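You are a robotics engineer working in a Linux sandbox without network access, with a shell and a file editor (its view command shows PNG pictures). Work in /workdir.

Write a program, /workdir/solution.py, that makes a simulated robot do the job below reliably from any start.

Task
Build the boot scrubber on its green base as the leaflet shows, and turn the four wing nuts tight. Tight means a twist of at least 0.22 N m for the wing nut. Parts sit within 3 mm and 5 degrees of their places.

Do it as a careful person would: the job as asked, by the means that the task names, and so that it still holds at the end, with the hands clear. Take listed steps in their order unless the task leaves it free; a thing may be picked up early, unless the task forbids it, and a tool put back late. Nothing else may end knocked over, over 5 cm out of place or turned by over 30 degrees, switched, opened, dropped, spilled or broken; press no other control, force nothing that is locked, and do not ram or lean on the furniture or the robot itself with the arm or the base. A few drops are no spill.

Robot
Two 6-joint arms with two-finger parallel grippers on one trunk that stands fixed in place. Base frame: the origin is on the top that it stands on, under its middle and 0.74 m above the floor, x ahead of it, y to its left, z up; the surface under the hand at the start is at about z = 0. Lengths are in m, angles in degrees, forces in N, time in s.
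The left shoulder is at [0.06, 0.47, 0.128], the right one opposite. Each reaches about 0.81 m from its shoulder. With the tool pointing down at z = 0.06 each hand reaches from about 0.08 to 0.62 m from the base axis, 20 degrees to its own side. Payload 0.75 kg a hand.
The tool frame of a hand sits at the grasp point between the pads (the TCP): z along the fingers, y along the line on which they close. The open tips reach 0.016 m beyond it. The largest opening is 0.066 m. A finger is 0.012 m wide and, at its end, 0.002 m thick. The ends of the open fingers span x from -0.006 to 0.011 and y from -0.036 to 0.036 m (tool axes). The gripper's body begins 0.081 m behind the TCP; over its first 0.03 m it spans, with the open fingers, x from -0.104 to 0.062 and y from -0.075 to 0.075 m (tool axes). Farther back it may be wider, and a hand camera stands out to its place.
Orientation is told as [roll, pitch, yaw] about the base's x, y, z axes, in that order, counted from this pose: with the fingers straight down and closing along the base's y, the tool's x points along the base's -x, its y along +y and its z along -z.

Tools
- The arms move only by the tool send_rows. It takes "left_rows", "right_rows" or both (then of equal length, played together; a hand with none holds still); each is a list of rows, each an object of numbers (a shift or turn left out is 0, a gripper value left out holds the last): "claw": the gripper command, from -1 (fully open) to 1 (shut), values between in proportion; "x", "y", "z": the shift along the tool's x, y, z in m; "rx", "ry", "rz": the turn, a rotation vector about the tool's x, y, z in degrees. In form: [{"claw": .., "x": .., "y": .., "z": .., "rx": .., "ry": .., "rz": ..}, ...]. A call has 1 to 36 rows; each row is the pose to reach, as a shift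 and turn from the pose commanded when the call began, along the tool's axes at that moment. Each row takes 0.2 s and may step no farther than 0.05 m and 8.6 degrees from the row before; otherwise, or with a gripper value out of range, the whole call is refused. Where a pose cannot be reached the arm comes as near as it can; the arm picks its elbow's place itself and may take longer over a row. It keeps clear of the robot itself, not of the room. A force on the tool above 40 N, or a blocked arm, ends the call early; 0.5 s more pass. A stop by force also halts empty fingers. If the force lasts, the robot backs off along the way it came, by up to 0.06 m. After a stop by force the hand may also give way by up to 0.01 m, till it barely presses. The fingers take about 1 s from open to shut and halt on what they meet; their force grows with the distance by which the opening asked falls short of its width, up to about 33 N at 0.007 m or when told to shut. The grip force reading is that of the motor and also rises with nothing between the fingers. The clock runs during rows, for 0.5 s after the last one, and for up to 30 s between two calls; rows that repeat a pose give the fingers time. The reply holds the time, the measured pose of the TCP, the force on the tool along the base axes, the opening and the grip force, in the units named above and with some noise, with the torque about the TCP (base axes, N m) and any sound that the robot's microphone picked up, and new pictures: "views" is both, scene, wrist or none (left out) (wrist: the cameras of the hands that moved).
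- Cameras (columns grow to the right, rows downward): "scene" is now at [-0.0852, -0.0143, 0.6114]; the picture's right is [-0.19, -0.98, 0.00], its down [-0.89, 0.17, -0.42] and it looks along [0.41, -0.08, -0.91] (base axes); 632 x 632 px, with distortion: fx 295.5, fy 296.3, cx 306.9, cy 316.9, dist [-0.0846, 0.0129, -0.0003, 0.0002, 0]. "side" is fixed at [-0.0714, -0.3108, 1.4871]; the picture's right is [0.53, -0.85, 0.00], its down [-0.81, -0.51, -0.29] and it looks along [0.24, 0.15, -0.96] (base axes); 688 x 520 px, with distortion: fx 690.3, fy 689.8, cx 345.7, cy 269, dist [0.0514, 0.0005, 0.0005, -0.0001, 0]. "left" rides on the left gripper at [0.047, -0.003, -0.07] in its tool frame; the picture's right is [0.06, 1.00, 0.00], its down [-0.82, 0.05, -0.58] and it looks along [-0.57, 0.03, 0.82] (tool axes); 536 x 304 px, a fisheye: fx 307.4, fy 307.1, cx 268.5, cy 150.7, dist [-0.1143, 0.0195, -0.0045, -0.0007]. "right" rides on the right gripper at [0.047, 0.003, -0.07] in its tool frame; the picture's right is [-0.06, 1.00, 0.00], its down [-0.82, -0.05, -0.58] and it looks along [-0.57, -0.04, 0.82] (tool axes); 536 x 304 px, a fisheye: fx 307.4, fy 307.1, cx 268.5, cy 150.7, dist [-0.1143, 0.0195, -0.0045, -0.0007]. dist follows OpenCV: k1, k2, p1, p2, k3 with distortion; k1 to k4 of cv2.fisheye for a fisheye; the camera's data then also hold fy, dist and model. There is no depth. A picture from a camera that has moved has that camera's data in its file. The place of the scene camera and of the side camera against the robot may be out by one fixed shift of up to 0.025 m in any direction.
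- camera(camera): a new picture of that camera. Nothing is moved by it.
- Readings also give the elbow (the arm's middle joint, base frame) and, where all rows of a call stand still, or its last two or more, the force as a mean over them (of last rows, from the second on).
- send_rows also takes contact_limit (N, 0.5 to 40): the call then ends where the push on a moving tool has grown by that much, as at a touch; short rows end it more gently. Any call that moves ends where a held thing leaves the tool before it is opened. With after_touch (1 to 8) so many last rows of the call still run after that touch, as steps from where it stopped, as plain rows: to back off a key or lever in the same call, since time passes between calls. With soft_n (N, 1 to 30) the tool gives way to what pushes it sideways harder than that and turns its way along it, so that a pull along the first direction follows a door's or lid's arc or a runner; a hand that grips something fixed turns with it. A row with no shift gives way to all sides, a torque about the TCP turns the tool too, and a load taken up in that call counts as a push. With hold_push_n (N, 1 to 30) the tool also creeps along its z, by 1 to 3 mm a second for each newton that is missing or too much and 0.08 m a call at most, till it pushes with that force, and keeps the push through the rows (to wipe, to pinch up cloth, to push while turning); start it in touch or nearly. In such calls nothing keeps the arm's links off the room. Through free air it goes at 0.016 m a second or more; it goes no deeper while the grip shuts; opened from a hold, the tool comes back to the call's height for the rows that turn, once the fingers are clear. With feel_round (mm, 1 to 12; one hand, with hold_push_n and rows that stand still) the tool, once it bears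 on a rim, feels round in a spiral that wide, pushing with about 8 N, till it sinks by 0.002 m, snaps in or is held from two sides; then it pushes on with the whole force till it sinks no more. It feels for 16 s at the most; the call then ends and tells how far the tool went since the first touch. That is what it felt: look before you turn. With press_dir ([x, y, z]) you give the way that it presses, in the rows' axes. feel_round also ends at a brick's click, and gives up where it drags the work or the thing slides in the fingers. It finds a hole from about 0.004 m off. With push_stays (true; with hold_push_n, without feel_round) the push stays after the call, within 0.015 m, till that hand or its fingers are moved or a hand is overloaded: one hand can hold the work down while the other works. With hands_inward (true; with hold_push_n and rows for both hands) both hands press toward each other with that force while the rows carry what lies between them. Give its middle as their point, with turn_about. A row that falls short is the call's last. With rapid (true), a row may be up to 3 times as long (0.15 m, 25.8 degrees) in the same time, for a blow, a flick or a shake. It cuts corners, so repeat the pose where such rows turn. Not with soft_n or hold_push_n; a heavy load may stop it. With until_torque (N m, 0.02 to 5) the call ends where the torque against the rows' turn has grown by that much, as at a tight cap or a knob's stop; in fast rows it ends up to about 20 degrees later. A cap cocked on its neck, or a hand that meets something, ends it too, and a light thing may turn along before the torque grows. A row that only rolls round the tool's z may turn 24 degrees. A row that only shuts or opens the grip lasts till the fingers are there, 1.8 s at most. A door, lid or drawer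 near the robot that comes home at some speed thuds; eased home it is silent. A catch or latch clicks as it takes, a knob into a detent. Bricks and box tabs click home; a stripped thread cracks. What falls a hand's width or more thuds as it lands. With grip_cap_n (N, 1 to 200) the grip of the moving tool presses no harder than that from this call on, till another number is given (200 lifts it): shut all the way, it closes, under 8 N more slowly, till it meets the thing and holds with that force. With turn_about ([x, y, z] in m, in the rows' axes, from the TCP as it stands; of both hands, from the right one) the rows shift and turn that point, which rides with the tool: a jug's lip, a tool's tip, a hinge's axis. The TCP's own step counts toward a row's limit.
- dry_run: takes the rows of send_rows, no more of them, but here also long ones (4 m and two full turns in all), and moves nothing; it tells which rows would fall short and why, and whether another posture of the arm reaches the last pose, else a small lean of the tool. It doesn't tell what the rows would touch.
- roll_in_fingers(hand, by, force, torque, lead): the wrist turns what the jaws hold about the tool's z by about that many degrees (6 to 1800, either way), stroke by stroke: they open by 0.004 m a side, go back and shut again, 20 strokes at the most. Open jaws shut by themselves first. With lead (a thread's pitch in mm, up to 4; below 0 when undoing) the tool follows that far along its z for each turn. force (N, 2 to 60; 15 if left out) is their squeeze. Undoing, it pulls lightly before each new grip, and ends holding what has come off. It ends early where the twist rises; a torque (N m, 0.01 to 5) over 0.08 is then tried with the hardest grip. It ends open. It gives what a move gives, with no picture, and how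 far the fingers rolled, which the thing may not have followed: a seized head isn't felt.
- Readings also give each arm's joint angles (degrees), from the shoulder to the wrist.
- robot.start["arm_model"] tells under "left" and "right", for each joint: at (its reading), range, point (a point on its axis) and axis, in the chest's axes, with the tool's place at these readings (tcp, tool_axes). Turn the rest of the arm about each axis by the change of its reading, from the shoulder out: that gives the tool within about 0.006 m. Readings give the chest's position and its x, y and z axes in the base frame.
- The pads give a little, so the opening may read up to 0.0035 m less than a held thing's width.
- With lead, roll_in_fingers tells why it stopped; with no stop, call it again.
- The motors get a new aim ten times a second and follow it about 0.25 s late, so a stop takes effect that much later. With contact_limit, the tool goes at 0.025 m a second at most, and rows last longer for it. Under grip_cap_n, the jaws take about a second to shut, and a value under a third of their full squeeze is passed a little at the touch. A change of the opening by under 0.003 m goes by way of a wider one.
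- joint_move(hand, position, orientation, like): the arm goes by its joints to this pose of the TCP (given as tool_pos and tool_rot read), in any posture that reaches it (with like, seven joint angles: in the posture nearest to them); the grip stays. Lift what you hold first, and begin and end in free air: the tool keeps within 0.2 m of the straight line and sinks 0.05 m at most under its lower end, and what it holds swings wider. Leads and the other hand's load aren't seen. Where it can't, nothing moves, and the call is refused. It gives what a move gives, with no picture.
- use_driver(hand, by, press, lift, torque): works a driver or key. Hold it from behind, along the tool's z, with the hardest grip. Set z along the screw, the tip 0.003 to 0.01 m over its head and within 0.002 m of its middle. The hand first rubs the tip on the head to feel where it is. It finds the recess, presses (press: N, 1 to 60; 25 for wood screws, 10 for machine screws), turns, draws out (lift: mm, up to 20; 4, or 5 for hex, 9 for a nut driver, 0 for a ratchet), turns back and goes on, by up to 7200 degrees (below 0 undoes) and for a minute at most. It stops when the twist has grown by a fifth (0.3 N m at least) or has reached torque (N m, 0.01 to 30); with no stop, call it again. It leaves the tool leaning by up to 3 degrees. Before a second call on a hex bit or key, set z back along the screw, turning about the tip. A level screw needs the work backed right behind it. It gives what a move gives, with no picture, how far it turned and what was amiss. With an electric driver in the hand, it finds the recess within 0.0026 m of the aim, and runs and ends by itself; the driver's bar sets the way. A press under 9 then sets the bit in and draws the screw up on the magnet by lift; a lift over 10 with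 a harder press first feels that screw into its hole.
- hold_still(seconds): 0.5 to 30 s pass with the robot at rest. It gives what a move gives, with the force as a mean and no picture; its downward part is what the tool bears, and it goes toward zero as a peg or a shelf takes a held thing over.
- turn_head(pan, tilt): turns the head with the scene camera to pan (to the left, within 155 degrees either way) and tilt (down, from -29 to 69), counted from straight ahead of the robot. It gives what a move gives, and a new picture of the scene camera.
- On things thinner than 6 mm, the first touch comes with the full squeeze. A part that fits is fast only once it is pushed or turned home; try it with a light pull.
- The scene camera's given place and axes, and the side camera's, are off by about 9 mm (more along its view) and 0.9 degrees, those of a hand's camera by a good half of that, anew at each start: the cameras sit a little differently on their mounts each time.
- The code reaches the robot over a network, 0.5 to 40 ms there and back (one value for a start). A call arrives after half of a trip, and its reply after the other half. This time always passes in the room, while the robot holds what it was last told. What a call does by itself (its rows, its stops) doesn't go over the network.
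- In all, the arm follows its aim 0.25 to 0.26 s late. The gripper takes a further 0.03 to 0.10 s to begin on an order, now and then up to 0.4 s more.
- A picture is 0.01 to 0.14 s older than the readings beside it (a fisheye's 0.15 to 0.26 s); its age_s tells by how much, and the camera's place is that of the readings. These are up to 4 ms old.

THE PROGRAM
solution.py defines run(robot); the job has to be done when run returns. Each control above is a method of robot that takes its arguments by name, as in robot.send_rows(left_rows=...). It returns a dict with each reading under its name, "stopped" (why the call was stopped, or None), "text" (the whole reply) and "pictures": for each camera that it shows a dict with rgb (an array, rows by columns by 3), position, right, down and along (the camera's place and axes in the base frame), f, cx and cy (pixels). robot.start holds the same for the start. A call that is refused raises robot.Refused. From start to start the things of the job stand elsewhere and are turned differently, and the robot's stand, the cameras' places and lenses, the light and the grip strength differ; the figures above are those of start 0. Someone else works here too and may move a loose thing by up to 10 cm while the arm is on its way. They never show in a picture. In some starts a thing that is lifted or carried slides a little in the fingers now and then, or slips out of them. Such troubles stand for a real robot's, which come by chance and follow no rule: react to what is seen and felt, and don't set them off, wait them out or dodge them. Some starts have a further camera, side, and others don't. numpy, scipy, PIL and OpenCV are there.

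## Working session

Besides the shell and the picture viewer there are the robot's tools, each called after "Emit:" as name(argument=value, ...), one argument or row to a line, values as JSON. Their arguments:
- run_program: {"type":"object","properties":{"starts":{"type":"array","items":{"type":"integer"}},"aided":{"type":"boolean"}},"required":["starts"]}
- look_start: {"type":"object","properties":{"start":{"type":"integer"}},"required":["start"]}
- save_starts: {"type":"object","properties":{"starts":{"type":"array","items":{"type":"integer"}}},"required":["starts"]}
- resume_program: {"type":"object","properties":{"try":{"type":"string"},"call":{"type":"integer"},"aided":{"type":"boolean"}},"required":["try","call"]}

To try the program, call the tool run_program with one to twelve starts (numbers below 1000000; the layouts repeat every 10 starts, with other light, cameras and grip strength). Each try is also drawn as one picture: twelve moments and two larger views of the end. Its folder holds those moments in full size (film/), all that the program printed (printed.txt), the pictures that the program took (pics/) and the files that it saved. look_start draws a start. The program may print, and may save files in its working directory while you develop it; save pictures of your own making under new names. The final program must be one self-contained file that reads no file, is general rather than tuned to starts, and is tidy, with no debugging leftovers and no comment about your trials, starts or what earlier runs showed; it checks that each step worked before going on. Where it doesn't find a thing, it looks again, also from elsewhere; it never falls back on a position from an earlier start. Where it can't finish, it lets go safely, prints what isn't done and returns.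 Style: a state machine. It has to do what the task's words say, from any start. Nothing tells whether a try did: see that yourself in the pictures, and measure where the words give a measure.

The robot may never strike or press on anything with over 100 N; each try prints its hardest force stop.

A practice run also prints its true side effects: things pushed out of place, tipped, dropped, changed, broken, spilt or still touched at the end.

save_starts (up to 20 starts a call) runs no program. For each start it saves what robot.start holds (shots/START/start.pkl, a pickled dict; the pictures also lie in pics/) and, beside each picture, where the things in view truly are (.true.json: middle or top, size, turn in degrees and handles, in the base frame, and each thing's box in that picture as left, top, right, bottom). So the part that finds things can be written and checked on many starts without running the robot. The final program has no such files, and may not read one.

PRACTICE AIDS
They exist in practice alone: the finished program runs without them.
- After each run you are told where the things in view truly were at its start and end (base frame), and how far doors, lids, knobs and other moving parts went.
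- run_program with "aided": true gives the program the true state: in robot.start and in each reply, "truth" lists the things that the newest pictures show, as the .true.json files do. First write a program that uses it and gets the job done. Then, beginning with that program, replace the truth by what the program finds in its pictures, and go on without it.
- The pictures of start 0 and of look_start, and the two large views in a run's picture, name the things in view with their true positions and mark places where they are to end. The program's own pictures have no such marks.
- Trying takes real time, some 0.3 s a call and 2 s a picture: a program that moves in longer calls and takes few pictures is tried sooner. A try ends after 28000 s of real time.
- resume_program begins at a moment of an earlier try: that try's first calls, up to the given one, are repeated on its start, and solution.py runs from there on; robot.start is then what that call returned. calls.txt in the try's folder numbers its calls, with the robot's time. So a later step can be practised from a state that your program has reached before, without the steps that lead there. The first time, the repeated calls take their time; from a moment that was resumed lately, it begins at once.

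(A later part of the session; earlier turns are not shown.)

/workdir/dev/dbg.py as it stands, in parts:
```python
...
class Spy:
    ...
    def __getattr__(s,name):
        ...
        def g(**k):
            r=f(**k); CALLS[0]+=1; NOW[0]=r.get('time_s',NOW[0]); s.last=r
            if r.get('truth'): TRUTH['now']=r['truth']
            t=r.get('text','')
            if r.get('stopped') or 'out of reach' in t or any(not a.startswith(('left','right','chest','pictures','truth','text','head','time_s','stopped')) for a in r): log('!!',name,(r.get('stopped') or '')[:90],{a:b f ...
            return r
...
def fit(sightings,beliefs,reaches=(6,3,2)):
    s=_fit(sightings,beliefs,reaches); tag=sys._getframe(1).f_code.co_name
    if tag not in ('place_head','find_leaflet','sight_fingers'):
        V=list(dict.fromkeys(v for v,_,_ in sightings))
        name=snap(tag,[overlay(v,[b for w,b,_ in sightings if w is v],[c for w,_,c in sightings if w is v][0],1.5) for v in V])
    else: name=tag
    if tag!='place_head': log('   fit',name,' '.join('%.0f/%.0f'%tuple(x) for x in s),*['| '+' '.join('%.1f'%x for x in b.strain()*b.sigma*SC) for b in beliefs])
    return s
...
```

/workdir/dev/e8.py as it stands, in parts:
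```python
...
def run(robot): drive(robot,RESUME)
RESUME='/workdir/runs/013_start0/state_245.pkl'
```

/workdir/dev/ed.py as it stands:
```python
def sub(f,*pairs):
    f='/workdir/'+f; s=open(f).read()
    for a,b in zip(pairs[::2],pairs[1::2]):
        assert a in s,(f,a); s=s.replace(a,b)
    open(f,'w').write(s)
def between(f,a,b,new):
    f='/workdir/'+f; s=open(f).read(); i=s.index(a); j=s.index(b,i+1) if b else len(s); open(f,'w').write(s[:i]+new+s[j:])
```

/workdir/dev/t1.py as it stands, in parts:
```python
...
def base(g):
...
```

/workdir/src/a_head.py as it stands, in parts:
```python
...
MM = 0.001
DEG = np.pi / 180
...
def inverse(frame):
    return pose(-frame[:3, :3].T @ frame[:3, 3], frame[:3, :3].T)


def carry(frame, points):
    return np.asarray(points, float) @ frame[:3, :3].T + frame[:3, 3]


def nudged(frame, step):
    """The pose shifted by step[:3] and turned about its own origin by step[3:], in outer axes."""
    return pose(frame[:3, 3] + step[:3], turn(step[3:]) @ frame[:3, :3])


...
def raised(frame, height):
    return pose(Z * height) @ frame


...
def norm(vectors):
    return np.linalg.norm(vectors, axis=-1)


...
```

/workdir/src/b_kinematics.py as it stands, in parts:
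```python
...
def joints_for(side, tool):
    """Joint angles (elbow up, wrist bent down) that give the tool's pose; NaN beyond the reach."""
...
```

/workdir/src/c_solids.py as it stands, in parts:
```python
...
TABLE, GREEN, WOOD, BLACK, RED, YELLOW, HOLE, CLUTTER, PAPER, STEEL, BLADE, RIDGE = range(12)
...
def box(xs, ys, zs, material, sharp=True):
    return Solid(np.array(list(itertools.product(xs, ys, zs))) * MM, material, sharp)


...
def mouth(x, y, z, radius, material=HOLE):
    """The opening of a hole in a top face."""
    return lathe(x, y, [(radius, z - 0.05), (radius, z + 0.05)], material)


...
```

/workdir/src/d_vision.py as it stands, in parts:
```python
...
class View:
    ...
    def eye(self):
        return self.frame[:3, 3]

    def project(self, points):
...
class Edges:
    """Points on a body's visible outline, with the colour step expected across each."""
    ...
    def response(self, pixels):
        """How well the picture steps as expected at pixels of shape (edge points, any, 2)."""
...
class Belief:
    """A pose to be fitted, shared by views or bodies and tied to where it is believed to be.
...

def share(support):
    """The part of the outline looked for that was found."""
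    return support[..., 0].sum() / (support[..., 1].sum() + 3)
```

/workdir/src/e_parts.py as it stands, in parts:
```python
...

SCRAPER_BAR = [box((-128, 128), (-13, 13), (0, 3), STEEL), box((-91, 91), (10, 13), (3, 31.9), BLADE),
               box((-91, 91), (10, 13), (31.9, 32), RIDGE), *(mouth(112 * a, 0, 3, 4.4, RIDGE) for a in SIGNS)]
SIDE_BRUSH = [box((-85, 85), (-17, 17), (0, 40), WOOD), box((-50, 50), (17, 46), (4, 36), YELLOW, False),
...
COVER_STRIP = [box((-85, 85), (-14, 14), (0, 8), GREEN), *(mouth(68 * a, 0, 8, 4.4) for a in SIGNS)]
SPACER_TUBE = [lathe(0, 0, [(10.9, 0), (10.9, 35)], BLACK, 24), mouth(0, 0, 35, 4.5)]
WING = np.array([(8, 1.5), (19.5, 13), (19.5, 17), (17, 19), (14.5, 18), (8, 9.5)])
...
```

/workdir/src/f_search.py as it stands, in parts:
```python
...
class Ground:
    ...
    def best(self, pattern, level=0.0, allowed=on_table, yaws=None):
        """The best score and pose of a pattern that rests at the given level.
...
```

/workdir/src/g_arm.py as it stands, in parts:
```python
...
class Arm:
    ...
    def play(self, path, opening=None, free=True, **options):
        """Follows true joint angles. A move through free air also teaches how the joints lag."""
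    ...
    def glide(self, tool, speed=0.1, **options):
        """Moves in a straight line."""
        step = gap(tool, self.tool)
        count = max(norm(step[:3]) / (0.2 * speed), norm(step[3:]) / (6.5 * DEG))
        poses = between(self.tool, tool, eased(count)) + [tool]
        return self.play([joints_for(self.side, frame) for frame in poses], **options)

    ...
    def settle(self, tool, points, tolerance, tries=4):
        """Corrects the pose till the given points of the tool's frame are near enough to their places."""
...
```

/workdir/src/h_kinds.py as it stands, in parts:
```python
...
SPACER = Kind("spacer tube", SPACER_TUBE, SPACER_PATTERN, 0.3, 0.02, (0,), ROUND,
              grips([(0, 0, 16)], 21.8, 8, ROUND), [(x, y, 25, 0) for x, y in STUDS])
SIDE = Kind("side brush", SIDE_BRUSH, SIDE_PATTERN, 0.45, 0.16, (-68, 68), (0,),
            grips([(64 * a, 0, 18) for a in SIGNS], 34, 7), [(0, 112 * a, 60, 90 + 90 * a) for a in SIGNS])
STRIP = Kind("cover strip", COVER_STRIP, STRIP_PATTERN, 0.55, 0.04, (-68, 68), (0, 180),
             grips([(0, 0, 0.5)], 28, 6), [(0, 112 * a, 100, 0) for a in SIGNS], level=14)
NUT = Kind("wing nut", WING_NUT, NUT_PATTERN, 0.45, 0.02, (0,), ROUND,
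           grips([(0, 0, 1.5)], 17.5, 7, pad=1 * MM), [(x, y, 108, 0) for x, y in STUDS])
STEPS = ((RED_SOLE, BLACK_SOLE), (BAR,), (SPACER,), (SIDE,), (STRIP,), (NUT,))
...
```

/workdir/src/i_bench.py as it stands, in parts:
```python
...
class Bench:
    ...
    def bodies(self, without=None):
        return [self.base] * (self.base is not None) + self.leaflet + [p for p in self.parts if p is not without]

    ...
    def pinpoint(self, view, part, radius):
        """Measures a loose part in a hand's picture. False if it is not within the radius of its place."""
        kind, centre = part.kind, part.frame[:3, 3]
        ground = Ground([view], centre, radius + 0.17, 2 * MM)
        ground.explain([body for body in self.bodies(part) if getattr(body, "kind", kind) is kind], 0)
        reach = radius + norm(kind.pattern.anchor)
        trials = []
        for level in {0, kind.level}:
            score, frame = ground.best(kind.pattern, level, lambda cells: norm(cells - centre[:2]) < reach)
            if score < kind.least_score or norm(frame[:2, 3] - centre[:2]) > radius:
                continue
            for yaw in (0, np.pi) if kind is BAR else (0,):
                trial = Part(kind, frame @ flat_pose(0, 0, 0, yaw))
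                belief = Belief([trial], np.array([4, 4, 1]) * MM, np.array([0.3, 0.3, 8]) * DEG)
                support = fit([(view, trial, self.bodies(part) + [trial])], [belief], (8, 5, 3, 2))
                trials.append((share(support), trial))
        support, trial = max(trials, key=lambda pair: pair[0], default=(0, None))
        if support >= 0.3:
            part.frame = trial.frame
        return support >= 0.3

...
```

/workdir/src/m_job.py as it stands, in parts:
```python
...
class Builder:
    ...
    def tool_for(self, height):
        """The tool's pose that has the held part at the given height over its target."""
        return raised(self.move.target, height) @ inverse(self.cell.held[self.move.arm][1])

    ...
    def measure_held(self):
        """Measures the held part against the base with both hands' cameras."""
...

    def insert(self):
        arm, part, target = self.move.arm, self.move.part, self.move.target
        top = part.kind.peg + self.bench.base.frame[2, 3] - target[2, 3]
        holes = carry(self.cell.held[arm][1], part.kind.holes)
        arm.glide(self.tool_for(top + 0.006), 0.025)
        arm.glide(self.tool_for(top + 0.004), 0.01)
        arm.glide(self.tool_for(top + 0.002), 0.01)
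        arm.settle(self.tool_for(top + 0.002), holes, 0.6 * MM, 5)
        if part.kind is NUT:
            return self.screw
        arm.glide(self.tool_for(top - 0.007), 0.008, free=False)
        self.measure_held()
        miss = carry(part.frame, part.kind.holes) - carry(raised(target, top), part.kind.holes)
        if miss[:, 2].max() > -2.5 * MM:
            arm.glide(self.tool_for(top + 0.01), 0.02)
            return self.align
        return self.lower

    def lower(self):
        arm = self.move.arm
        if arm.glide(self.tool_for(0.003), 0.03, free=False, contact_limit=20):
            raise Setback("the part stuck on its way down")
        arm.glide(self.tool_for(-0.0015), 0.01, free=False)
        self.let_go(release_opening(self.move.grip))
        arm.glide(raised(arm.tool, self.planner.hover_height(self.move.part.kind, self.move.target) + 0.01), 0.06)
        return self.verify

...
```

```bash
cd /workdir/runs/014_start0; grep -v "glide" log.txt | cut -c1-210; grep -A8 "== lower" log.txt | grep glide | cut -c1-150
```

```text
[245 0 c1] adjust 0.82 [ 315.62 -149.2     2.26] -0.33
[248 0 c1] == choose
[248 0 c1] == inspect right scraper bar seat 0 tilt 0 [ 248. -149.]
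[255 602 c2] !! camera  {'taken': ''} []
[255 602 c2]    fit d255_0_pinpoint.jpg 197/332 | -2.2 1.7 -1.8 0.2 0.0 0.7
[255 602 c2]    fit d255_1_pinpoint.jpg 141/339 | 2.9 -1.7 -0.4 0.0 -0.0 0.8
[255 602 c2] == grasp right scraper bar seat 0 tilt 0 [ 248. -149.]
[257 608 c2] !! camera  {'taken': ''} []
[257 608 c2]    agree 0.58 grasp
[263 619 c2] == bring
[267 638 c2] == align
[268 638 c2] !! camera  {'taken': ''} []
[269 638 c2] !! camera  {'taken': ''} []
[269 638 c2]    fit d269_2_measure_held.jpg 169/191 | 0.7 -0.4 -0.3 0.1 0.1 0.1
[269 638 c2]    fit d269_3_measure_held.jpg 144/187 51/68 81/139 171/191 | -0.3 0.1 0.3 0.1 -0.1 -0.1 | -1.0 0.2 -0.5 0.4 -0.1 0.1 | 0.1 0.1 -0.1 -0.0 -0.0 -0.0
[269 638 c2]   held 0.68 True from target [ -1.6  -1.3 112.2  -0.1  -0.5   0.3] in hand [-1.7 -0.1 -0.3  0.5  0.2  0. ]
[269 638 c2] == insert
[279 651 c2] !! camera  {'taken': ''} []
[280 651 c2] !! camera  {'taken': ''} []
[280 651 c2]    fit d280_4_measure_held.jpg 162/179 | 0.7 -0.5 -0.4 0.1 0.1 0.1
[280 651 c3]    fit d280_5_measure_held.jpg 136/198 43/57 76/132 165/179 | -0.2 0.1 0.3 0.2 -0.1 -0.0 | 0.2 0.1 -0.1 0.3 0.4 0.3 | 0.1 0.1 -0.1 -0.0 -0.0 -0.0
[280 651 c3]   held 0.64 True from target [-0.9 -0.  92.1 -0.2 -0.4 -0.2] in hand [-1.6 -0.2 -0.2  1.  -0.1  0.2]
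[280 651 c3] == lower
[284 665 c3] == verify
[285 665 c3] !! camera  {'taken': ''} []
[286 665 c3] !! camera  {'taken': ''} []
[286 665 c3]    fit d286_6_verify.jpg 82/85 90/107 66/124 176/189 | -0.2 0.3 0.0 -0.3 0.1 0.1 | -0.3 0.3 0.2 -0.1 0.0 -0.1 | 0.5 -0.5 -0.2 0.2 0.1 0.0
[286 665 c3] == choose
[286 665 c3] == inspect left scraper bar seat None tilt 0 [140.   0.]
[290 679 c3] !! camera  {'taken': ''} []
[290 679 c3]    fit d290_7_pinpoint.jpg 207/343 | -2.2 1.4 0.6 -0.5 0.0 0.7
[290 679 c3]    fit d290_8_pinpoint.jpg 82/337 | 2.1 1.8 0.5 0.0 -0.0 0.8
[290 679 c3] == grasp left scraper bar seat None tilt 0 [140.   0.]
[292 684 c3] !! camera  {'taken': ''} []
[292 684 c3]    agree 0.76 grasp
[299 697 c3] == lay_down
[304 711 c3] == choose
[304 711 c3] == inspect right scraper bar seat 1 tilt 0 [ 384. -150.]
[309 738 c4] !! camera  {'taken': ''} []
[309 738 c4]    fit d309_9_pinpoint.jpg 203/330 | 0.5 2.2 -1.7 0.2 -0.0 0.7
[309 738 c4]    fit d309_0_pinpoint.jpg 133/339 | -1.2 -2.2 -0.3 0.1 0.0 0.8
[309 738 c4] == grasp right scraper bar seat 1 tilt 0 [ 384. -150.]
[311 743 c4] !! camera  {'taken': ''} []
[311 743 c4]    agree 0.59 grasp
[316 753 c4] == bring
[321 780 c4] == align
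[322 780 c4] !! camera  {'taken': ''} []
[323 780 c4] !! camera  {'taken': ''} []
[323 780 c4]    fit d323_1_measure_held.jpg 161/176 | 0.1 0.4 0.7 -0.1 0.0 0.1
[323 780 c4]    fit d323_2_measure_held.jpg 161/197 20/34 132/184 162/177 | -0.6 -0.3 0.2 0.0 -0.1 -0.0 | -2.6 0.5 -0.6 0.5 0.2 0.1 | 0.0 0.1 0.0 0.0 -0.0 0.0
[323 780 c4]   held 0.76 True from target [ -0.8  -3.3 112.1  -0.2   0.8  -0.3] in hand [-2.8  0.  -1.1  0.5 -0.2  0.1]
[323 780 c4] == insert
[332 793 c4] !! camera  {'taken': ''} []
[333 793 c4] !! camera  {'taken': ''} []
[333 793 c4]    fit d333_3_measure_held.jpg 154/163 | -0.1 0.3 0.6 -0.1 -0.0 0.1
[333 793 c5]    fit d333_4_measure_held.jpg 152/199 16/23 120/175 159/167 | -0.4 -0.0 -0.3 0.0 -0.0 0.0 | 0.0 0.1 0.5 -0.0 4.6 -0.3 | -0.0 -0.0 0.1 -0.0 0.0 0.0
[333 793 c5]   held 0.72 True from target [ 1.5  0.3 91.5  4.8 -0.3  0.2] in hand [-1.9 -0.  -0.9  0.5 -4.8 -0.2]
[334 795 c5] == align
[335 795 c5] !! camera  {'taken': ''} []
[336 795 c5] !! camera  {'taken': ''} []
[336 795 c5]    fit d336_5_measure_held.jpg 164/175 | 0.0 0.2 0.5 -0.1 -0.0 0.1
[336 795 c5]    fit d336_6_measure_held.jpg 165/216 24/44 125/185 165/175 | -0.3 -0.4 0.0 0.0 -0.1 -0.0 | 0.6 0.2 -0.3 0.3 -0.2 0.3 | 0.0 0.1 0.0 0.0 -0.0 0.0
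[336 795 c5]   held 0.72 True from target [  0.5  -0.6 109.4  -0.2   0.3  -0.4] in hand [-1.6  0.3 -1.2  0.9 -4.5  0.1]
[336 795 c5] == insert
[345 808 c5] !! camera  {'taken': ''} []
[346 808 c5] !! camera  {'taken': ''} []
[346 808 c5]    fit d346_7_measure_held.jpg 162/172 | 0.1 0.3 0.5 -0.1 -0.0 0.1
[346 808 c5]    fit d346_8_measure_held.jpg 150/215 20/36 119/185 161/170 | -0.5 -0.4 -0.1 0.0 -0.1 -0.0 | 0.4 0.2 -0.3 0.1 -0.1 -0.5 | 0.0 0.0 0.0 -0.0 -0.0 0.0
[346 808 c5]   held 0.67 True from target [  2.2   0.5 100.1   0.4  -0.6   0.3] in hand [-1.7  0.5 -1.7  1.1 -4.3 -0.3]
[347 810 c5] == align
[348 810 c5] !! camera  {'taken': ''} []
[349 810 c5] !! camera  {'taken': ''} []
[349 810 c5]    fit d349_9_measure_held.jpg 159/174 | 0.1 0.2 0.5 -0.1 -0.0 0.1
[349 810 c5]    fit d349_0_measure_held.jpg 154/197 23/41 117/187 160/174 | -0.5 0.0 -0.7 0.0 -0.1 0.0 | 0.5 0.3 1.3 -0.4 0.3 -0.0 | 0.0 -0.0 0.1 0.0 -0.0 0.0
[349 810 c5]   held 0.70 True from target [  0.5  -0.2 106.4  -0.1  -0.1   0.2] in hand [-1.7  0.1 -1.1  0.7 -4.5 -0.3]
[349 810 c5] == insert
[359 822 c5] !! camera  {'taken': ''} []
[360 822 c5] !! camera  {'taken': ''} []
[360 822 c5]    fit d360_1_measure_held.jpg 154/167 | 0.2 0.2 0.5 -0.1 0.0 0.1
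[360 822 c5]    fit d360_2_measure_held.jpg 160/201 21/33 117/179 157/170 | -0.4 -0.1 -0.6 0.1 -0.1 0.0 | 0.4 0.0 0.2 -0.2 1.5 -0.0 | 0.0 -0.0 0.1 0.0 -0.0 0.0
[360 822 c5]   held 0.72 True from target [ 1.6  0.6 96.5  2.1 -0.5 -0.1] in hand [-1.3  0.1 -1.4  0.6 -6.  -0.3]
[361 824 c5] == align
[362 824 c5] !! camera  {'taken': ''} []
[363 824 c5] !! camera  {'taken': ''} []
[363 824 c5]    fit d363_3_measure_held.jpg 163/176 | 0.1 0.2 0.5 -0.1 0.0 0.1
[363 824 c6]    fit d363_4_measure_held.jpg 165/213 30/46 127/184 163/176 | -0.4 -0.5 -0.2 0.0 -0.2 -0.0 | 0.5 0.3 0.3 0.2 0.2 0.3 | 0.0 0.1 0.0 0.0 -0.0 0.0
[363 824 c6]   held 0.73 True from target [ -0.6  -0.7 108.6   0.2   0.6  -0.6] in hand [-1.2  0.3 -1.3  0.9 -5.9 -0. ]
[363 824 c6] == insert
[371 836 c6] !! camera  {'taken': ''} []
[372 836 c6] !! camera  {'taken': ''} []
[372 836 c6]    fit d372_5_measure_held.jpg 146/166 | 0.1 0.3 0.5 -0.1 0.0 0.1
[372 836 c6]    fit d372_6_measure_held.jpg 189/225 21/39 80/183 147/165 | -0.4 0.0 -0.4 0.1 -0.1 -0.0 | 0.0 0.5 -0.3 -0.0 -2.0 -0.1 | 0.0 0.0 0.0 -0.0 -0.0 0.0
[372 836 c6]   held 0.66 True from target [ 1.5 -0.4 94.4 -2.1 -0.2  0.2] in hand [-2.2 -0.2 -2.1  0.9 -3.8 -0.1]
[373 838 c6] == align
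[374 838 c6] !! camera  {'taken': ''} []
[375 838 c6] !! camera  {'taken': ''} []
[375 838 c6]    fit d375_7_measure_held.jpg 161/174 | 0.1 0.2 0.6 -0.1 0.0 0.1
[375 838 c6]    fit d375_8_measure_held.jpg 168/212 24/39 91/188 160/174 | -0.4 0.3 -0.5 0.1 -0.1 -0.0 | 0.3 -0.0 0.5 -0.3 -0.6 0.3 | -0.0 -0.0 0.1 -0.0 -0.0 0.0
[375 838 c6]   held 0.64 True from target [ -1.2   0.6 108.7  -0.8  -0.1  -0.1] in hand [-2.5 -0.5 -2.1  0.7 -3.1  0.1]
[375 838 c6] == insert
[381 846 c6] !! camera  {'taken': ''} []
[382 846 c6] !! camera  {'taken': ''} []
[382 846 c6]    fit d382_9_measure_held.jpg 147/165 | 0.1 0.2 0.4 -0.0 -0.0 0.1
[382 846 c6]    fit d382_0_measure_held.jpg 169/207 19/30 86/185 147/165 | -0.3 0.1 -0.6 0.1 -0.1 -0.0 | 0.4 -0.3 0.5 -0.2 0.1 -0.0 | -0.0 -0.0 0.1 0.0 -0.0 0.0
[382 846 c6]   held 0.65 True from target [ 0.   0.8 92.4 -0.1 -0.4  0.2] in hand [-2.4 -0.4 -2.1  0.5 -3.   0.1]
[382 846 c6] == lower
[386 860 c6] == verify
[387 860 c6] !! camera  {'taken': ''} []
[388 860 c6] !! camera  {'taken': ''} []
[388 860 c6]    fit d388_1_verify.jpg 69/93 52/69 86/164 138/141 | -0.5 0.2 1.8 -0.4 0.1 -0.2 | -0.1 0.4 -0.1 -0.1 -0.0 0.0 | -0.0 0.0 0.5 0.0 0.0 -0.0
[388 860 c6] == choose
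[395 889 c7] stock sid(291,-344) sid(286,-444) cov(226,-568) spa(393,-616) spa(475,-256) spa(581,-103) spa(419,-382) win(395,-544) win(719,-211) win(491,-368) win(447,-172)
[395 889 c7] == inspect right spacer tube seat 2 tilt 0 [ 383. -262.]
[398 899 c7] !! camera  {'taken': ''} []
[398 899 c7]    fit d398_2_pinpoint.jpg 44/54 | -1.9 -0.7 -0.4 0.0 -0.0 0.0
[398 899 c7] == grasp right spacer tube seat 2 tilt 0 [ 383. -262.]
[400 900 c7] !! camera  {'taken': ''} []
[400 900 c7]    agree 0.59 grasp
[408 914 c7] == bring
[412 935 c8] == align
[413 935 c8] !! camera  {'taken': ''} []
[414 935 c8] !! camera  {'taken': ''} []
[414 935 c8]    fit d414_3_measure_held.jpg 96/103 | -0.1 -0.1 0.8 -0.0 0.0 -0.0
[414 935 c8]    fit d414_4_measure_held.jpg 44/64 27/30 23/23 95/103 | 0.1 -0.0 0.1 0.0 0.1 -0.0 | -0.7 -0.0 -0.9 -0.0 -1.0 0.0 | -0.0 -0.0 0.1 -0.0 -0.0 0.0
[414 935 c8]   held 0.74 True from target [ -2.2   0.2 109.    0.   -0.6   0.1] in hand [ 0.8  0.5 -0.8 -0.2  0.5 -0. ]
[414 935 c8] == insert
[420 944 c8] !! camera  {'taken': ''} []
[421 944 c8] !! camera  {'taken': ''} []
[421 944 c8]    fit d421_5_measure_held.jpg 91/96 | -0.2 0.2 0.9 -0.1 -0.0 -0.0
[421 944 c8]    fit d421_6_measure_held.jpg 49/65 26/28 19/23 92/96 | -0.1 -0.1 0.1 0.0 0.1 -0.0 | 0.4 0.0 -0.7 -0.1 -0.9 0.0 | -0.1 0.0 0.1 -0.0 -0.0 0.0
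[421 944 c8]   held 0.75 True from target [-0.5  0.5 90.3  0.5 -0.8  0.1] in hand [ 0.7  0.6 -1.4 -0.7  1.1  0. ]
[421 944 c8] == lower
[425 957 c8] == verify
[426 957 c8] !! camera  {'taken': ''} []
[427 957 c8] !! camera  {'taken': ''} []
[427 957 c8]    fit d427_7_verify.jpg 21/23 35/46 19/22 81/88 | -0.1 0.6 1.3 -0.0 -0.3 -0.0 | -0.2 -0.1 0.0 0.0 -0.0 -0.0 | -0.1 0.1 0.8 -0.0 0.0 -0.0
[427 957 c8] == choose
[427 957 c8] == inspect right spacer tube seat 1 tilt 0 [248. -37.]
[429 961 c8] !! camera  {'taken': ''} []
[429 961 c8]    fit d429_8_pinpoint.jpg 47/59 | -0.2 -0.0 -0.1 0.0 -0.1 0.6
[429 961 c8] == grasp right spacer tube seat 1 tilt 0 [248. -37.]
[431 963 c8] !! camera  {'taken': ''} []
[431 963 c8]    agree 0.57 grasp
[437 974 c8] == bring
[443 1009 c9] == align
[444 1009 c9] !! camera  {'taken': ''} []
[445 1009 c9] !! camera  {'taken': ''} []
[445 1009 c9]    fit d445_9_measure_held.jpg 142/158 | 1.0 -0.1 0.0 0.1 0.2 0.1
[445 1009 c9]    fit d445_0_measure_held.jpg 56/65 62/76 17/19 140/158 | -1.2 -0.7 -0.1 0.1 -0.2 -0.0 | 0.7 -0.1 -1.7 -0.1 -1.6 0.0 | 0.0 0.0 -0.0 0.0 0.0 0.0
[445 1009 c9]   held 0.85 True from target [ -1.4  -0.5 108.7   1.1  -0.9   0. ] in hand [-0.7  1.2 -2.2  1.   1.7 -0. ]
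[445 1009 c9] == insert
[455 1022 c9] !! camera  {'taken': ''} []
[456 1022 c9] !! camera  {'taken': ''} []
[456 1022 c9]    fit d456_1_measure_held.jpg 141/151 | 0.8 -0.1 -0.0 0.1 0.3 0.1
[456 1022 c9]    fit d456_2_measure_held.jpg 48/65 54/64 14/19 138/151 | -1.2 -0.9 -0.1 0.1 -0.2 0.0 | 1.4 0.6 -0.2 -0.1 -0.1 -0.0 | -0.0 0.0 -0.0 -0.0 0.0 0.0
[456 1022 c9]   held 0.72 True from target [-0.2 -0.8 91.1  0.  -0.4  0.2] in hand [-0.4  1.5 -2.5  1.2  1.9 -0. ]
[456 1022 c9] == lower
[460 1036 c9] == verify
[461 1036 c9] !! camera  {'taken': ''} []
[462 1036 c9] !! camera  {'taken': ''} []
[462 1036 c9]    fit d462_3_verify.jpg 21/24 63/85 12/22 135/147 | 0.7 0.8 0.0 -0.2 0.1 -0.0 | -0.8 0.8 0.4 -0.2 -0.1 -0.1 | 0.9 -0.2 0.0 0.1 0.3 0.1
[462 1036 c9] == choose
[462 1036 c10] == inspect right spacer tube seat 0 tilt 0 [ 247. -261.]
[464 1042 c10] !! camera  {'taken': ''} []
[464 1042 c10]    fit d464_4_pinpoint.jpg 10/53 | -2.7 0.9 -0.1 -0.0 -0.0 -0.1
[464 1042 c10] SETBACK the spacer tube is not where it was
[464 1042 c10] == recover
[464 1042 c10] real 719
[281 657 c3]      glide r z 57.3 err [ 0.6  0.6 -0.   0.1 -0.2  0.2] F [1.2, 2.0, 0.7] o 3.2 
[282 659 c3]      glide r z 52.8 err [ 0.8  1.2  1.8  0.2 -0.2  0.2] F [0.4, 1.3, 6.3] o 3.2 
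[284 665 c3]      glide r z 177.2 err [-0.   0.2 -0.1  0.1  0.2  0.1] F [-0.7, -0.7, -2.3] o 6.7 
[383 852 c6]      glide r z 55.5 err [ 1.1 -0.2  2.   0.  -0.3 -0.2] F [0.3, 0.1, 0.5] o 3.2 
[384 854 c6]      glide r z 51.0 err [ 1.2  0.1  3.9  0.1 -0.3 -0.1] F [-0.4, 0.3, 4.0] o 3.2 
[386 860 c6]      glide r z 176.7 err [-0.2 -0.1 -2.5 -0.2  0.1 -0.1] F [0.1, -1.2, -3.1] o 6.4 
[422 950 c8]      glide r z 60.7 err [ 1.   0.5  1.4  0.3 -0.4 -0.1] F [2.0, 0.4, 2.8] o 20.2 
[423 952 c8]      glide r z 56.2 err [ 1.3  0.8  4.6  0.3 -0.5 -0.1] F [-0.8, -0.5, 8.3] o 20.2 
[425 957 c8]      glide r z 178.1 err [-0.6  0.3 -0.3 -0.1  0.2  0.1] F [-0.5, -1.0, -1.9] o 26.2 
[457 1028 c9]      glide r z 59.6 err [ 0.9  0.2  2.8  0.2 -0.1 -0.2] F [0.3, 1.3, 2.4] o 21.4 
[458 1031 c9]      glide r z 55.1 err [ 0.7 -0.2  4.   0.2 -0.2 -0.1] F [0.5, 0.3, 5.1] o 21.4 
[460 1036 c9]      glide r z 178.8 err [-0.7  1.7 -0.3  0.2 -0.   0.2] F [0.0, -0.3, -2.3] o 25.3 
```

```bash
cd /workdir/runs/014_start0; python3 ../../dev/mont.py /workdir/v/a.jpg 1 1 3 d333_4_measure_held.jpg d346_8_measure_held.jpg d464_4_pinpoint.jpg; grep -A14 -n "\[323 780 c4\] == insert" log.txt | grep glide | cut -c1-150;  grep -A12 "\[336 795 c5\] == insert" log.txt | grep glide | cut -c1-150; cat ../../dev/mont.py
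```

```text
85-[324 782 c4]      glide r z 158.2 err [-0.1  1.1 -0.2 -0.1  0.   0. ] F [1.4, 1.1, 0.5] o 3.2 
86-[325 783 c4]      glide r z 156.2 err [-0.6  1.2  0.3 -0.   0.2  0. ] F [5.2, 3.8, -1.1] o 3.2 
87-[326 784 c4]      glide r z 154.2 err [-0.9  1.1  1.2 -0.   0.2  0. ] F [4.8, 4.1, -0.4] o 3.2 
88-[327 786 c4]      glide r z 154.2 err [-0.5 -0.3 -0.7 -0.1  0.1  0.6] F [5.6, 5.5, -0.3] o 3.2 
89-[328 787 c4]      glide r z 154.2 err [ 0.5  0.3  1.3  0.2 -0.2  0. ] F [0.1, 0.0, -4.0] o 3.2 
90-[329 788 c4]      glide r z 154.2 err [-0.  -0.7 -2.8  0.1 -0.1  0. ] F [2.2, 2.0, -0.1] o 3.2 
91-[330 790 c4]      glide r z 154.2 err [ 0.  -0.2 -0.2 -0.   0.1 -0.3] F [-4.2, -5.3, -2.4] o 3.2 
92-[331 793 c4]      glide r z 145.2 err [ 1.3 -0.9 -0.3  0.1 -0.3 -0.1] F [1.6, 0.0, 4.7] o 3.2 
98-[334 795 c5]      glide r z 162.6 err [ 0.5 -1.2 -0.2  0.1 -0.1 -0. ] F [-4.0, -5.0, -2.9] o 3.2 
[337 797 c5]      glide r z 158.4 err [ 1.1  0.8  0.9  0.1 -0.2  0.1] F [4.9, 5.4, -1.0] o 3.2 
[338 798 c5]      glide r z 156.4 err [ 0.   1.1  1.3  0.6 -0.2  0.1] F [5.2, 3.1, -0.9] o 3.2 
[339 800 c5]      glide r z 154.4 err [-1.9 -0.6 -1.4 -0.   0.2  0. ] F [1.3, 0.3, 2.1] o 3.2 
[340 801 c5]      glide r z 154.4 err [-0.4  0.1 -1.4 -0.1  0.   0. ] F [-4.4, -4.7, -2.7] o 3.2 
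[341 802 c5]      glide r z 154.4 err [-0.6  0.9  0.2  0.1  0.1  0. ] F [-0.6, 0.3, -2.6] o 3.2 
[342 804 c5]      glide r z 154.4 err [ 0.2  1.   0.4  0.3 -0.   0.1] F [3.8, 4.9, -0.6] o 3.2 
[343 805 c5]      glide r z 154.4 err [ 0.1 -0.1  0.2  0.1 -0.  -0.1] F [5.9, 5.2, -0.8] o 3.2 
[344 808 c5]      glide r z 145.4 err [ 1.5  0.2  7.7  0.5 -0.7 -0.1] F [0.7, 0.3, 12.6] o 3.2 
import sys,cv2,numpy as np
def mont(ims,out,cols=2,scale=1.0,rot=False,labels=None):
    L=[]
    for k,im in enumerate(ims):
        name=None
        if isinstance(im,str): name=im.split('/')[-1]; im=cv2.imread(im)
        if rot: im=im[::-1,::-1]
        im=cv2.resize(np.ascontiguousarray(im),None,fx=scale,fy=scale,interpolation=cv2.INTER_CUBIC if scale>1 else cv2.INTER_AREA)
        if labels: name=labels[k]
        if name: cv2.putText(im,name,(3,14),0,0.45,(0,255,255),1)
        L.append(im)
    h=max(i.shape[0] for i in L); w=max(i.shape[1] for i in L)
    rows=(len(L)+cols-1)//cols
    M=np.zeros((rows*h,cols*w,3),np.uint8)
    for k,i in enumerate(L): M[k//cols*h:k//cols*h+i.shape[0],k%cols*w:k%cols*w+i.shape[1]]=i
    cv2.imwrite(out,M)
if __name__=='__main__':
    a=sys.argv
    mont(a[5:],a[1],int(a[2]),float(a[3]),a[4]=='r')
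```

View /workdir/v/a.jpg

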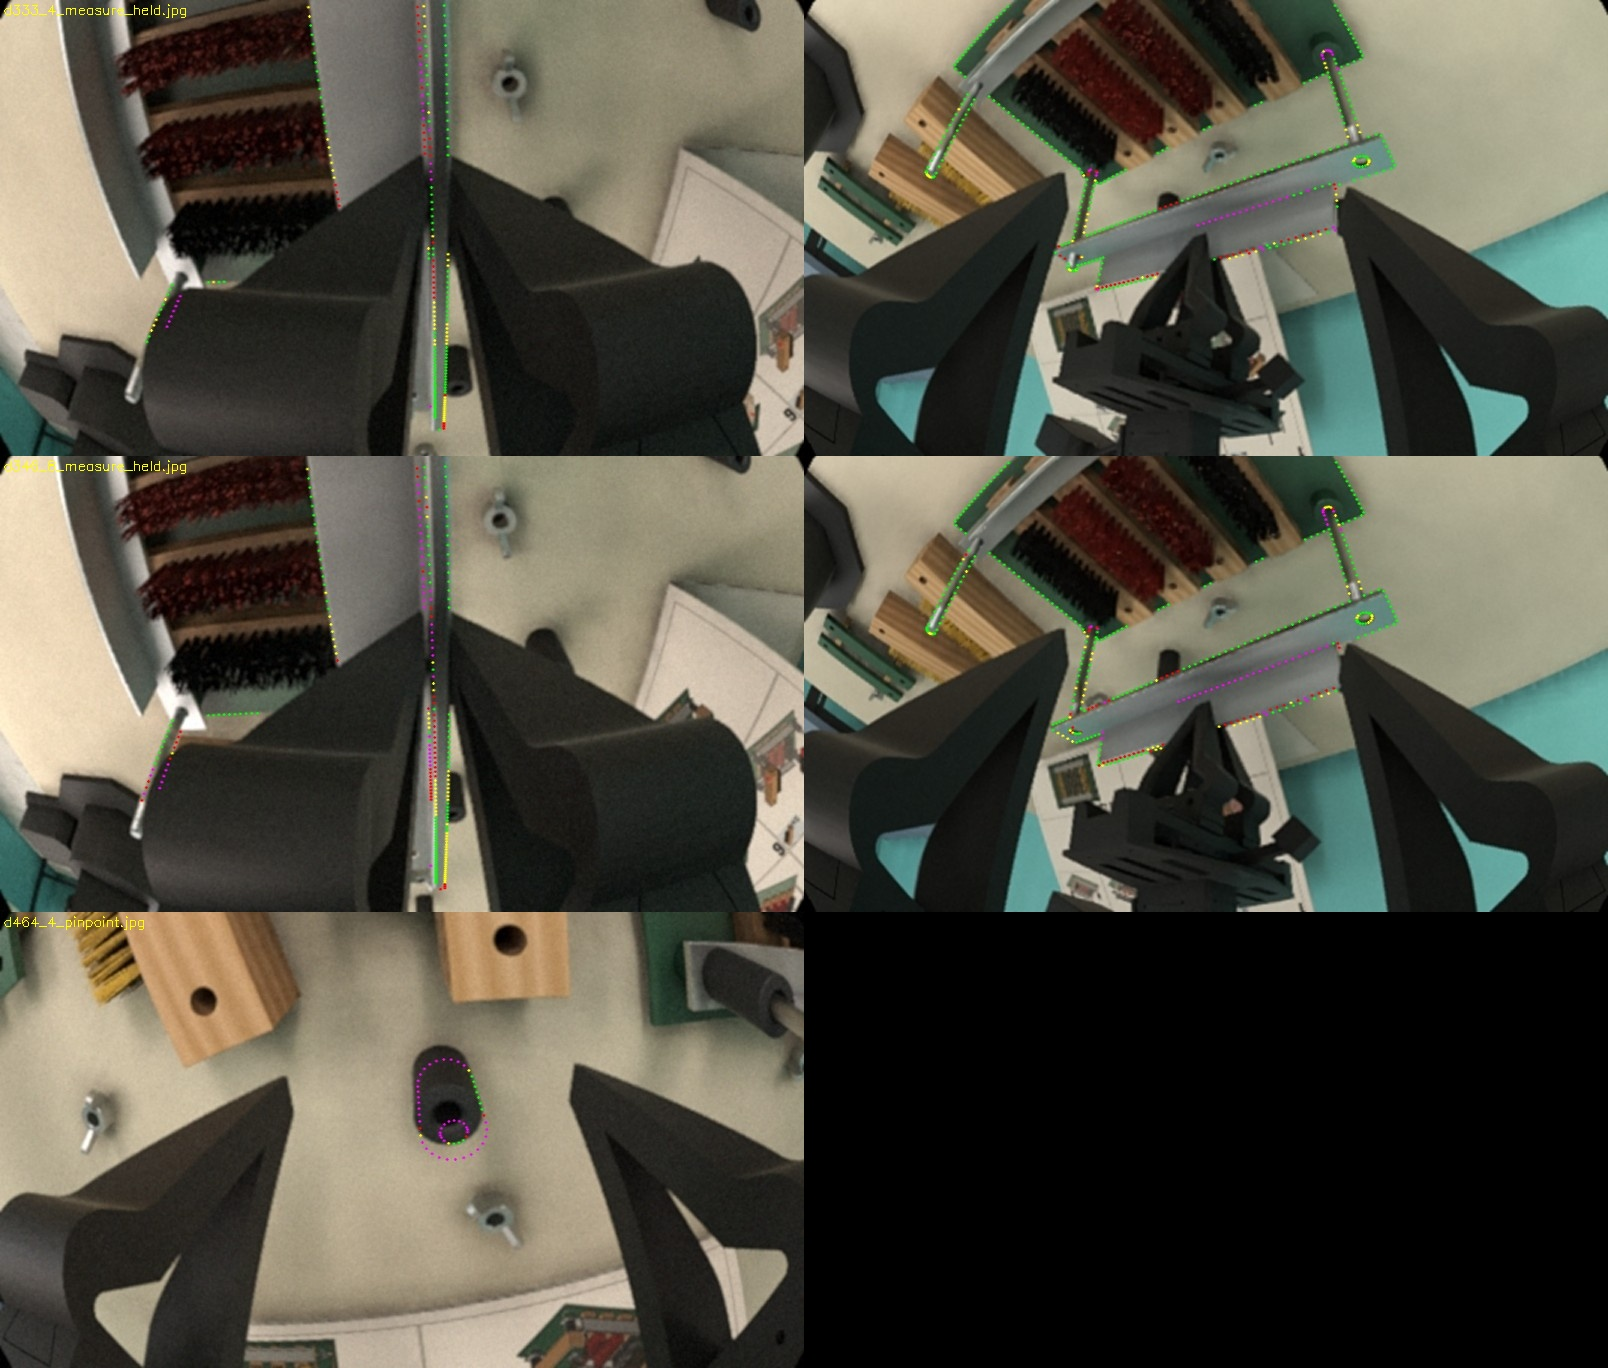

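```bash
cd /workdir/dev
python3 - <<'E'
from ed import *
sub('src/e_parts.py','box((-128, 128), (-13, 13), (0, 3), STEEL), box((-91, 91), (10, 13), (3, 31.9), BLADE)','box((-128, 128), (-13, 13), (0, 4), STEEL), box((-91, 91), (10, 13), (4, 31.9), BLADE)',
 'mouth(112 * a, 0, 3, 4.4, RIDGE)','mouth(112 * a, 0, 4, 4.4, RIDGE)','[(10.9, 0), (10.9, 35)], BLACK, 24), mouth(0, 0, 35, 4.5)','[(10.9, 0), (10.9, 36)], BLACK, 24), mouth(0, 0, 36, 4.5)')
sub('src/h_kinds.py','(x, y, 25, 0)','(x, y, 26, 0)','112 * a, 60,','112 * a, 62,','112 * a, 100, 0','112 * a, 102, 0','(x, y, 108, 0)','(x, y, 110, 0)')
sub('src/d_vision.py','def share(support):','''def search_pose(sightings, pivot, spans, steps):
    """Tries the sighted body at a grid of shifts and turns about the pivot, and leaves it at the best."""
    body = sightings[0][1]
    grid = np.array(list(itertools.product(*(np.arange(-round(span / step), round(span / step) + 1) * step
                                             for span, step in zip(spans, steps)))))
    moves = np.tile(np.eye(4), (len(grid), 1, 1))
    moves[:, :3, 3], moves[:, :3, :3] = grid[:, :3], Rotation.from_rotvec(grid[:, 3:]).as_matrix()
    frames = pivot @ moves @ inverse(pivot) @ body.frame
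    score = -norm(grid / (np.array(spans) + 1e-6))
    for sighting in sightings:
        edges = Edges(*sighting, spacing=8)
        if len(edges.points):
            points = np.einsum("mij,nj->nmi", frames[:, :3, :3], edges.points) + frames[:, :3, 3]
            score += edges.weight @ np.minimum(edges.response(edges.view.project(points)), 20)
    body.frame = frames[score.argmax()]


def share(support):''')
sub('src/i_bench.py','''                belief = Belief([trial], np.array([4, 4, 1]) * MM, np.array([0.3, 0.3, 8]) * DEG)
                support = fit([(view, trial, self.bodies(part) + [trial])], [belief], (8, 5, 3, 2))
                trials.append((share(support), trial))
''','''                sightings = [(view, trial, self.bodies(part) + [trial])]
                search_pose(sightings, trial.frame, (0.012, 0.012, 0, 0, 0, 4 * step * (kind is not SPACER)),
                            (1.2 * MM,) * 5 + (step,))
                belief = Belief([trial], np.array([3, 3, 1]) * MM, np.array([0.3, 0.3, 6]) * DEG)
                trials.append((share(fit(sightings, [belief], (6, 4, 3, 2))), trial))
''','''        trials = []
''','''        trials, step = [], 0.35 * kind.pattern.yaw_step
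''')
between('src/m_job.py','    def insert(self):','    def lower(self):','''    def peg_top(self):
        """The height over its seat at which the held part meets the pegs."""
        return self.move.part.kind.peg + self.bench.base.frame[2, 3] - self.move.target[2, 3]

    def on_pegs(self):
        """Whether the pictures show all the held part's holes below the tops of the pegs."""
        part = self.move.part
        self.measure_held()
        miss = carry(part.frame, part.kind.holes) - carry(raised(self.move.target, self.peg_top()), part.kind.holes)
        return miss[:, 2].max() < -2.5 * MM and norm(miss[:, :2]).max() < 3.5 * MM

    def feel_around(self, height, radius):
        """Rubs the part over the pegs in a spiral, so that the soft arm drops it in where it fits."""
        arm, centre = self.move.arm, raised(self.move.target, height)
        lever = max(abs(self.move.part.kind.holes).max(), 0.07)
        angles = np.linspace(0, 8 * np.pi, 35)
        sizes = radius * np.sin(angles / 8) ** 0.7
        steps = [size * np.array([np.cos(a), np.sin(a), 0, 0, 0, 0.7 * np.sin(0.6 * a) / lever])
                 for a, size in zip(angles[:-1], sizes[:-1])] + [np.zeros(6)] * 2
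        back = inverse(self.cell.held[arm][1])
        arm.play([joints_for(arm.side, nudged(centre, step) @ back) for step in steps], free=False)

    def insert(self):
        arm, part, top = self.move.arm, self.move.part, self.peg_top()
        holes = carry(self.cell.held[arm][1], part.kind.holes)
        arm.glide(self.tool_for(top + 0.006), 0.025)
        arm.glide(self.tool_for(top + 0.004), 0.01)
        arm.glide(self.tool_for(top + 0.002), 0.01)
        arm.settle(self.tool_for(top + 0.002), holes, 0.8 * MM, 3)
        if part.kind is NUT:
            return self.screw
        arm.glide(self.tool_for(top - 0.006), 0.008, free=False)
        if self.on_pegs():
            return self.lower
        self.feel_around(top - 0.005, 3 * MM)
        arm.glide(self.tool_for(top - 0.007), 0.008, free=False)
        if self.on_pegs():
            return self.lower
        arm.glide(self.tool_for(top + 0.012), 0.02)
        return self.align

''')
sub('dev/dbg.py',"'time_s','stopped')) for a in r): log","'time_s','stopped','taken')) for a in r): log")
sub('dev/e8.py',"013_start0/state_245","014_start0/state_462")
E
python3 mk.py dbg.py e8.py; tail -4 ../runs/014_start0/calls.txt
```

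```text
461 1035.7 s camera
462 1035.7 s camera
463 1042.4 s send_rows
464 1042.4 s camera
```

Emit:
resume_program(
  try="014_start0",
  call=462,
)

```text
start 0: the program ran to its end; ended at 1320 s after 160 calls; force stops 0; side effects: bs cover0 is still touched; picture: runs/015_start0/film.png
truly, at the start (base frame, m): black sole brush middle [0.486, -0.126, 0.023], turned 177.0 degrees; red sole brush middle [0.396, 0.086, 0.023], turned -38.0 degrees; red sole brush middle [0.234, 0.274, 0.023], turned -96.0 degrees; black sole brush middle [0.109, 0.128, 0.023], turned -109.0 degrees; scraper bar middle [0.256, 0.362, 0.016], turned 6.0 degrees; yellow side brush middle [0.295, -0.352, 0.02], turned -97.0 degrees; cover strip middle [0.222, -0.554, 0.018], turned -91.0 degrees; scraper bar middle [0.512, 0.106, 0.016], turned -90.0 degrees; yellow side brush middle [0.292, -0.454, 0.02], turned -85.0 degrees; cover strip middle [0.221, -0.612, 0.018], turned -91.0 degrees; spacer tube middle [0.577, -0.102, 0.018], turned -14.0 degrees; spacer tube middle [0.473, -0.248, 0.018], turned -33.0 degrees; spacer tube middle [0.394, -0.607, 0.018], turned 157.0 degrees; spacer tube middle [0.416, -0.373, 0.018], turned -97.0 degrees; wing nut middle [0.274, -0.673, 0.01], turned 61.0 degrees; wing nut middle [0.44, -0.166, 0.01], turned 98.0 degrees
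truly, at the end (base frame, m): black sole brush middle [0.315, -0.219, 0.032], turned 90.0 degrees; red sole brush middle [0.315, -0.127, 0.032], turned -90.0 degrees; red sole brush middle [0.316, -0.172, 0.032], turned 90.0 degrees; black sole brush middle [0.316, -0.08, 0.032], turned 90.0 degrees; scraper bar middle [0.247, -0.15, 0.041], turned -90.0 degrees; yellow side brush middle [0.315, -0.248, 0.084], turned 90.0 degrees; cover strip middle [0.319, -0.27, 0.137], turned -85.0 degrees; scraper bar middle [0.383, -0.149, 0.041], turned 90.0 degrees; yellow side brush middle [0.315, -0.052, 0.084], turned -90.0 degrees; cover strip middle [0.221, -0.612, 0.018], turned -91.0 degrees; spacer tube middle [0.383, -0.038, 0.047], turned -15.0 degrees; spacer tube middle [0.383, -0.262, 0.047], turned -35.0 degrees; spacer tube middle [0.247, -0.038, 0.047], turned -95.0 degrees; spacer tube middle [0.247, -0.262, 0.047], turned -70.0 degrees; wing nut middle [0.274, -0.673, 0.01], turned 61.0 degrees; wing nut middle [0.44, -0.166, 0.01], turned 98.0 degrees
the held part was not seen
```

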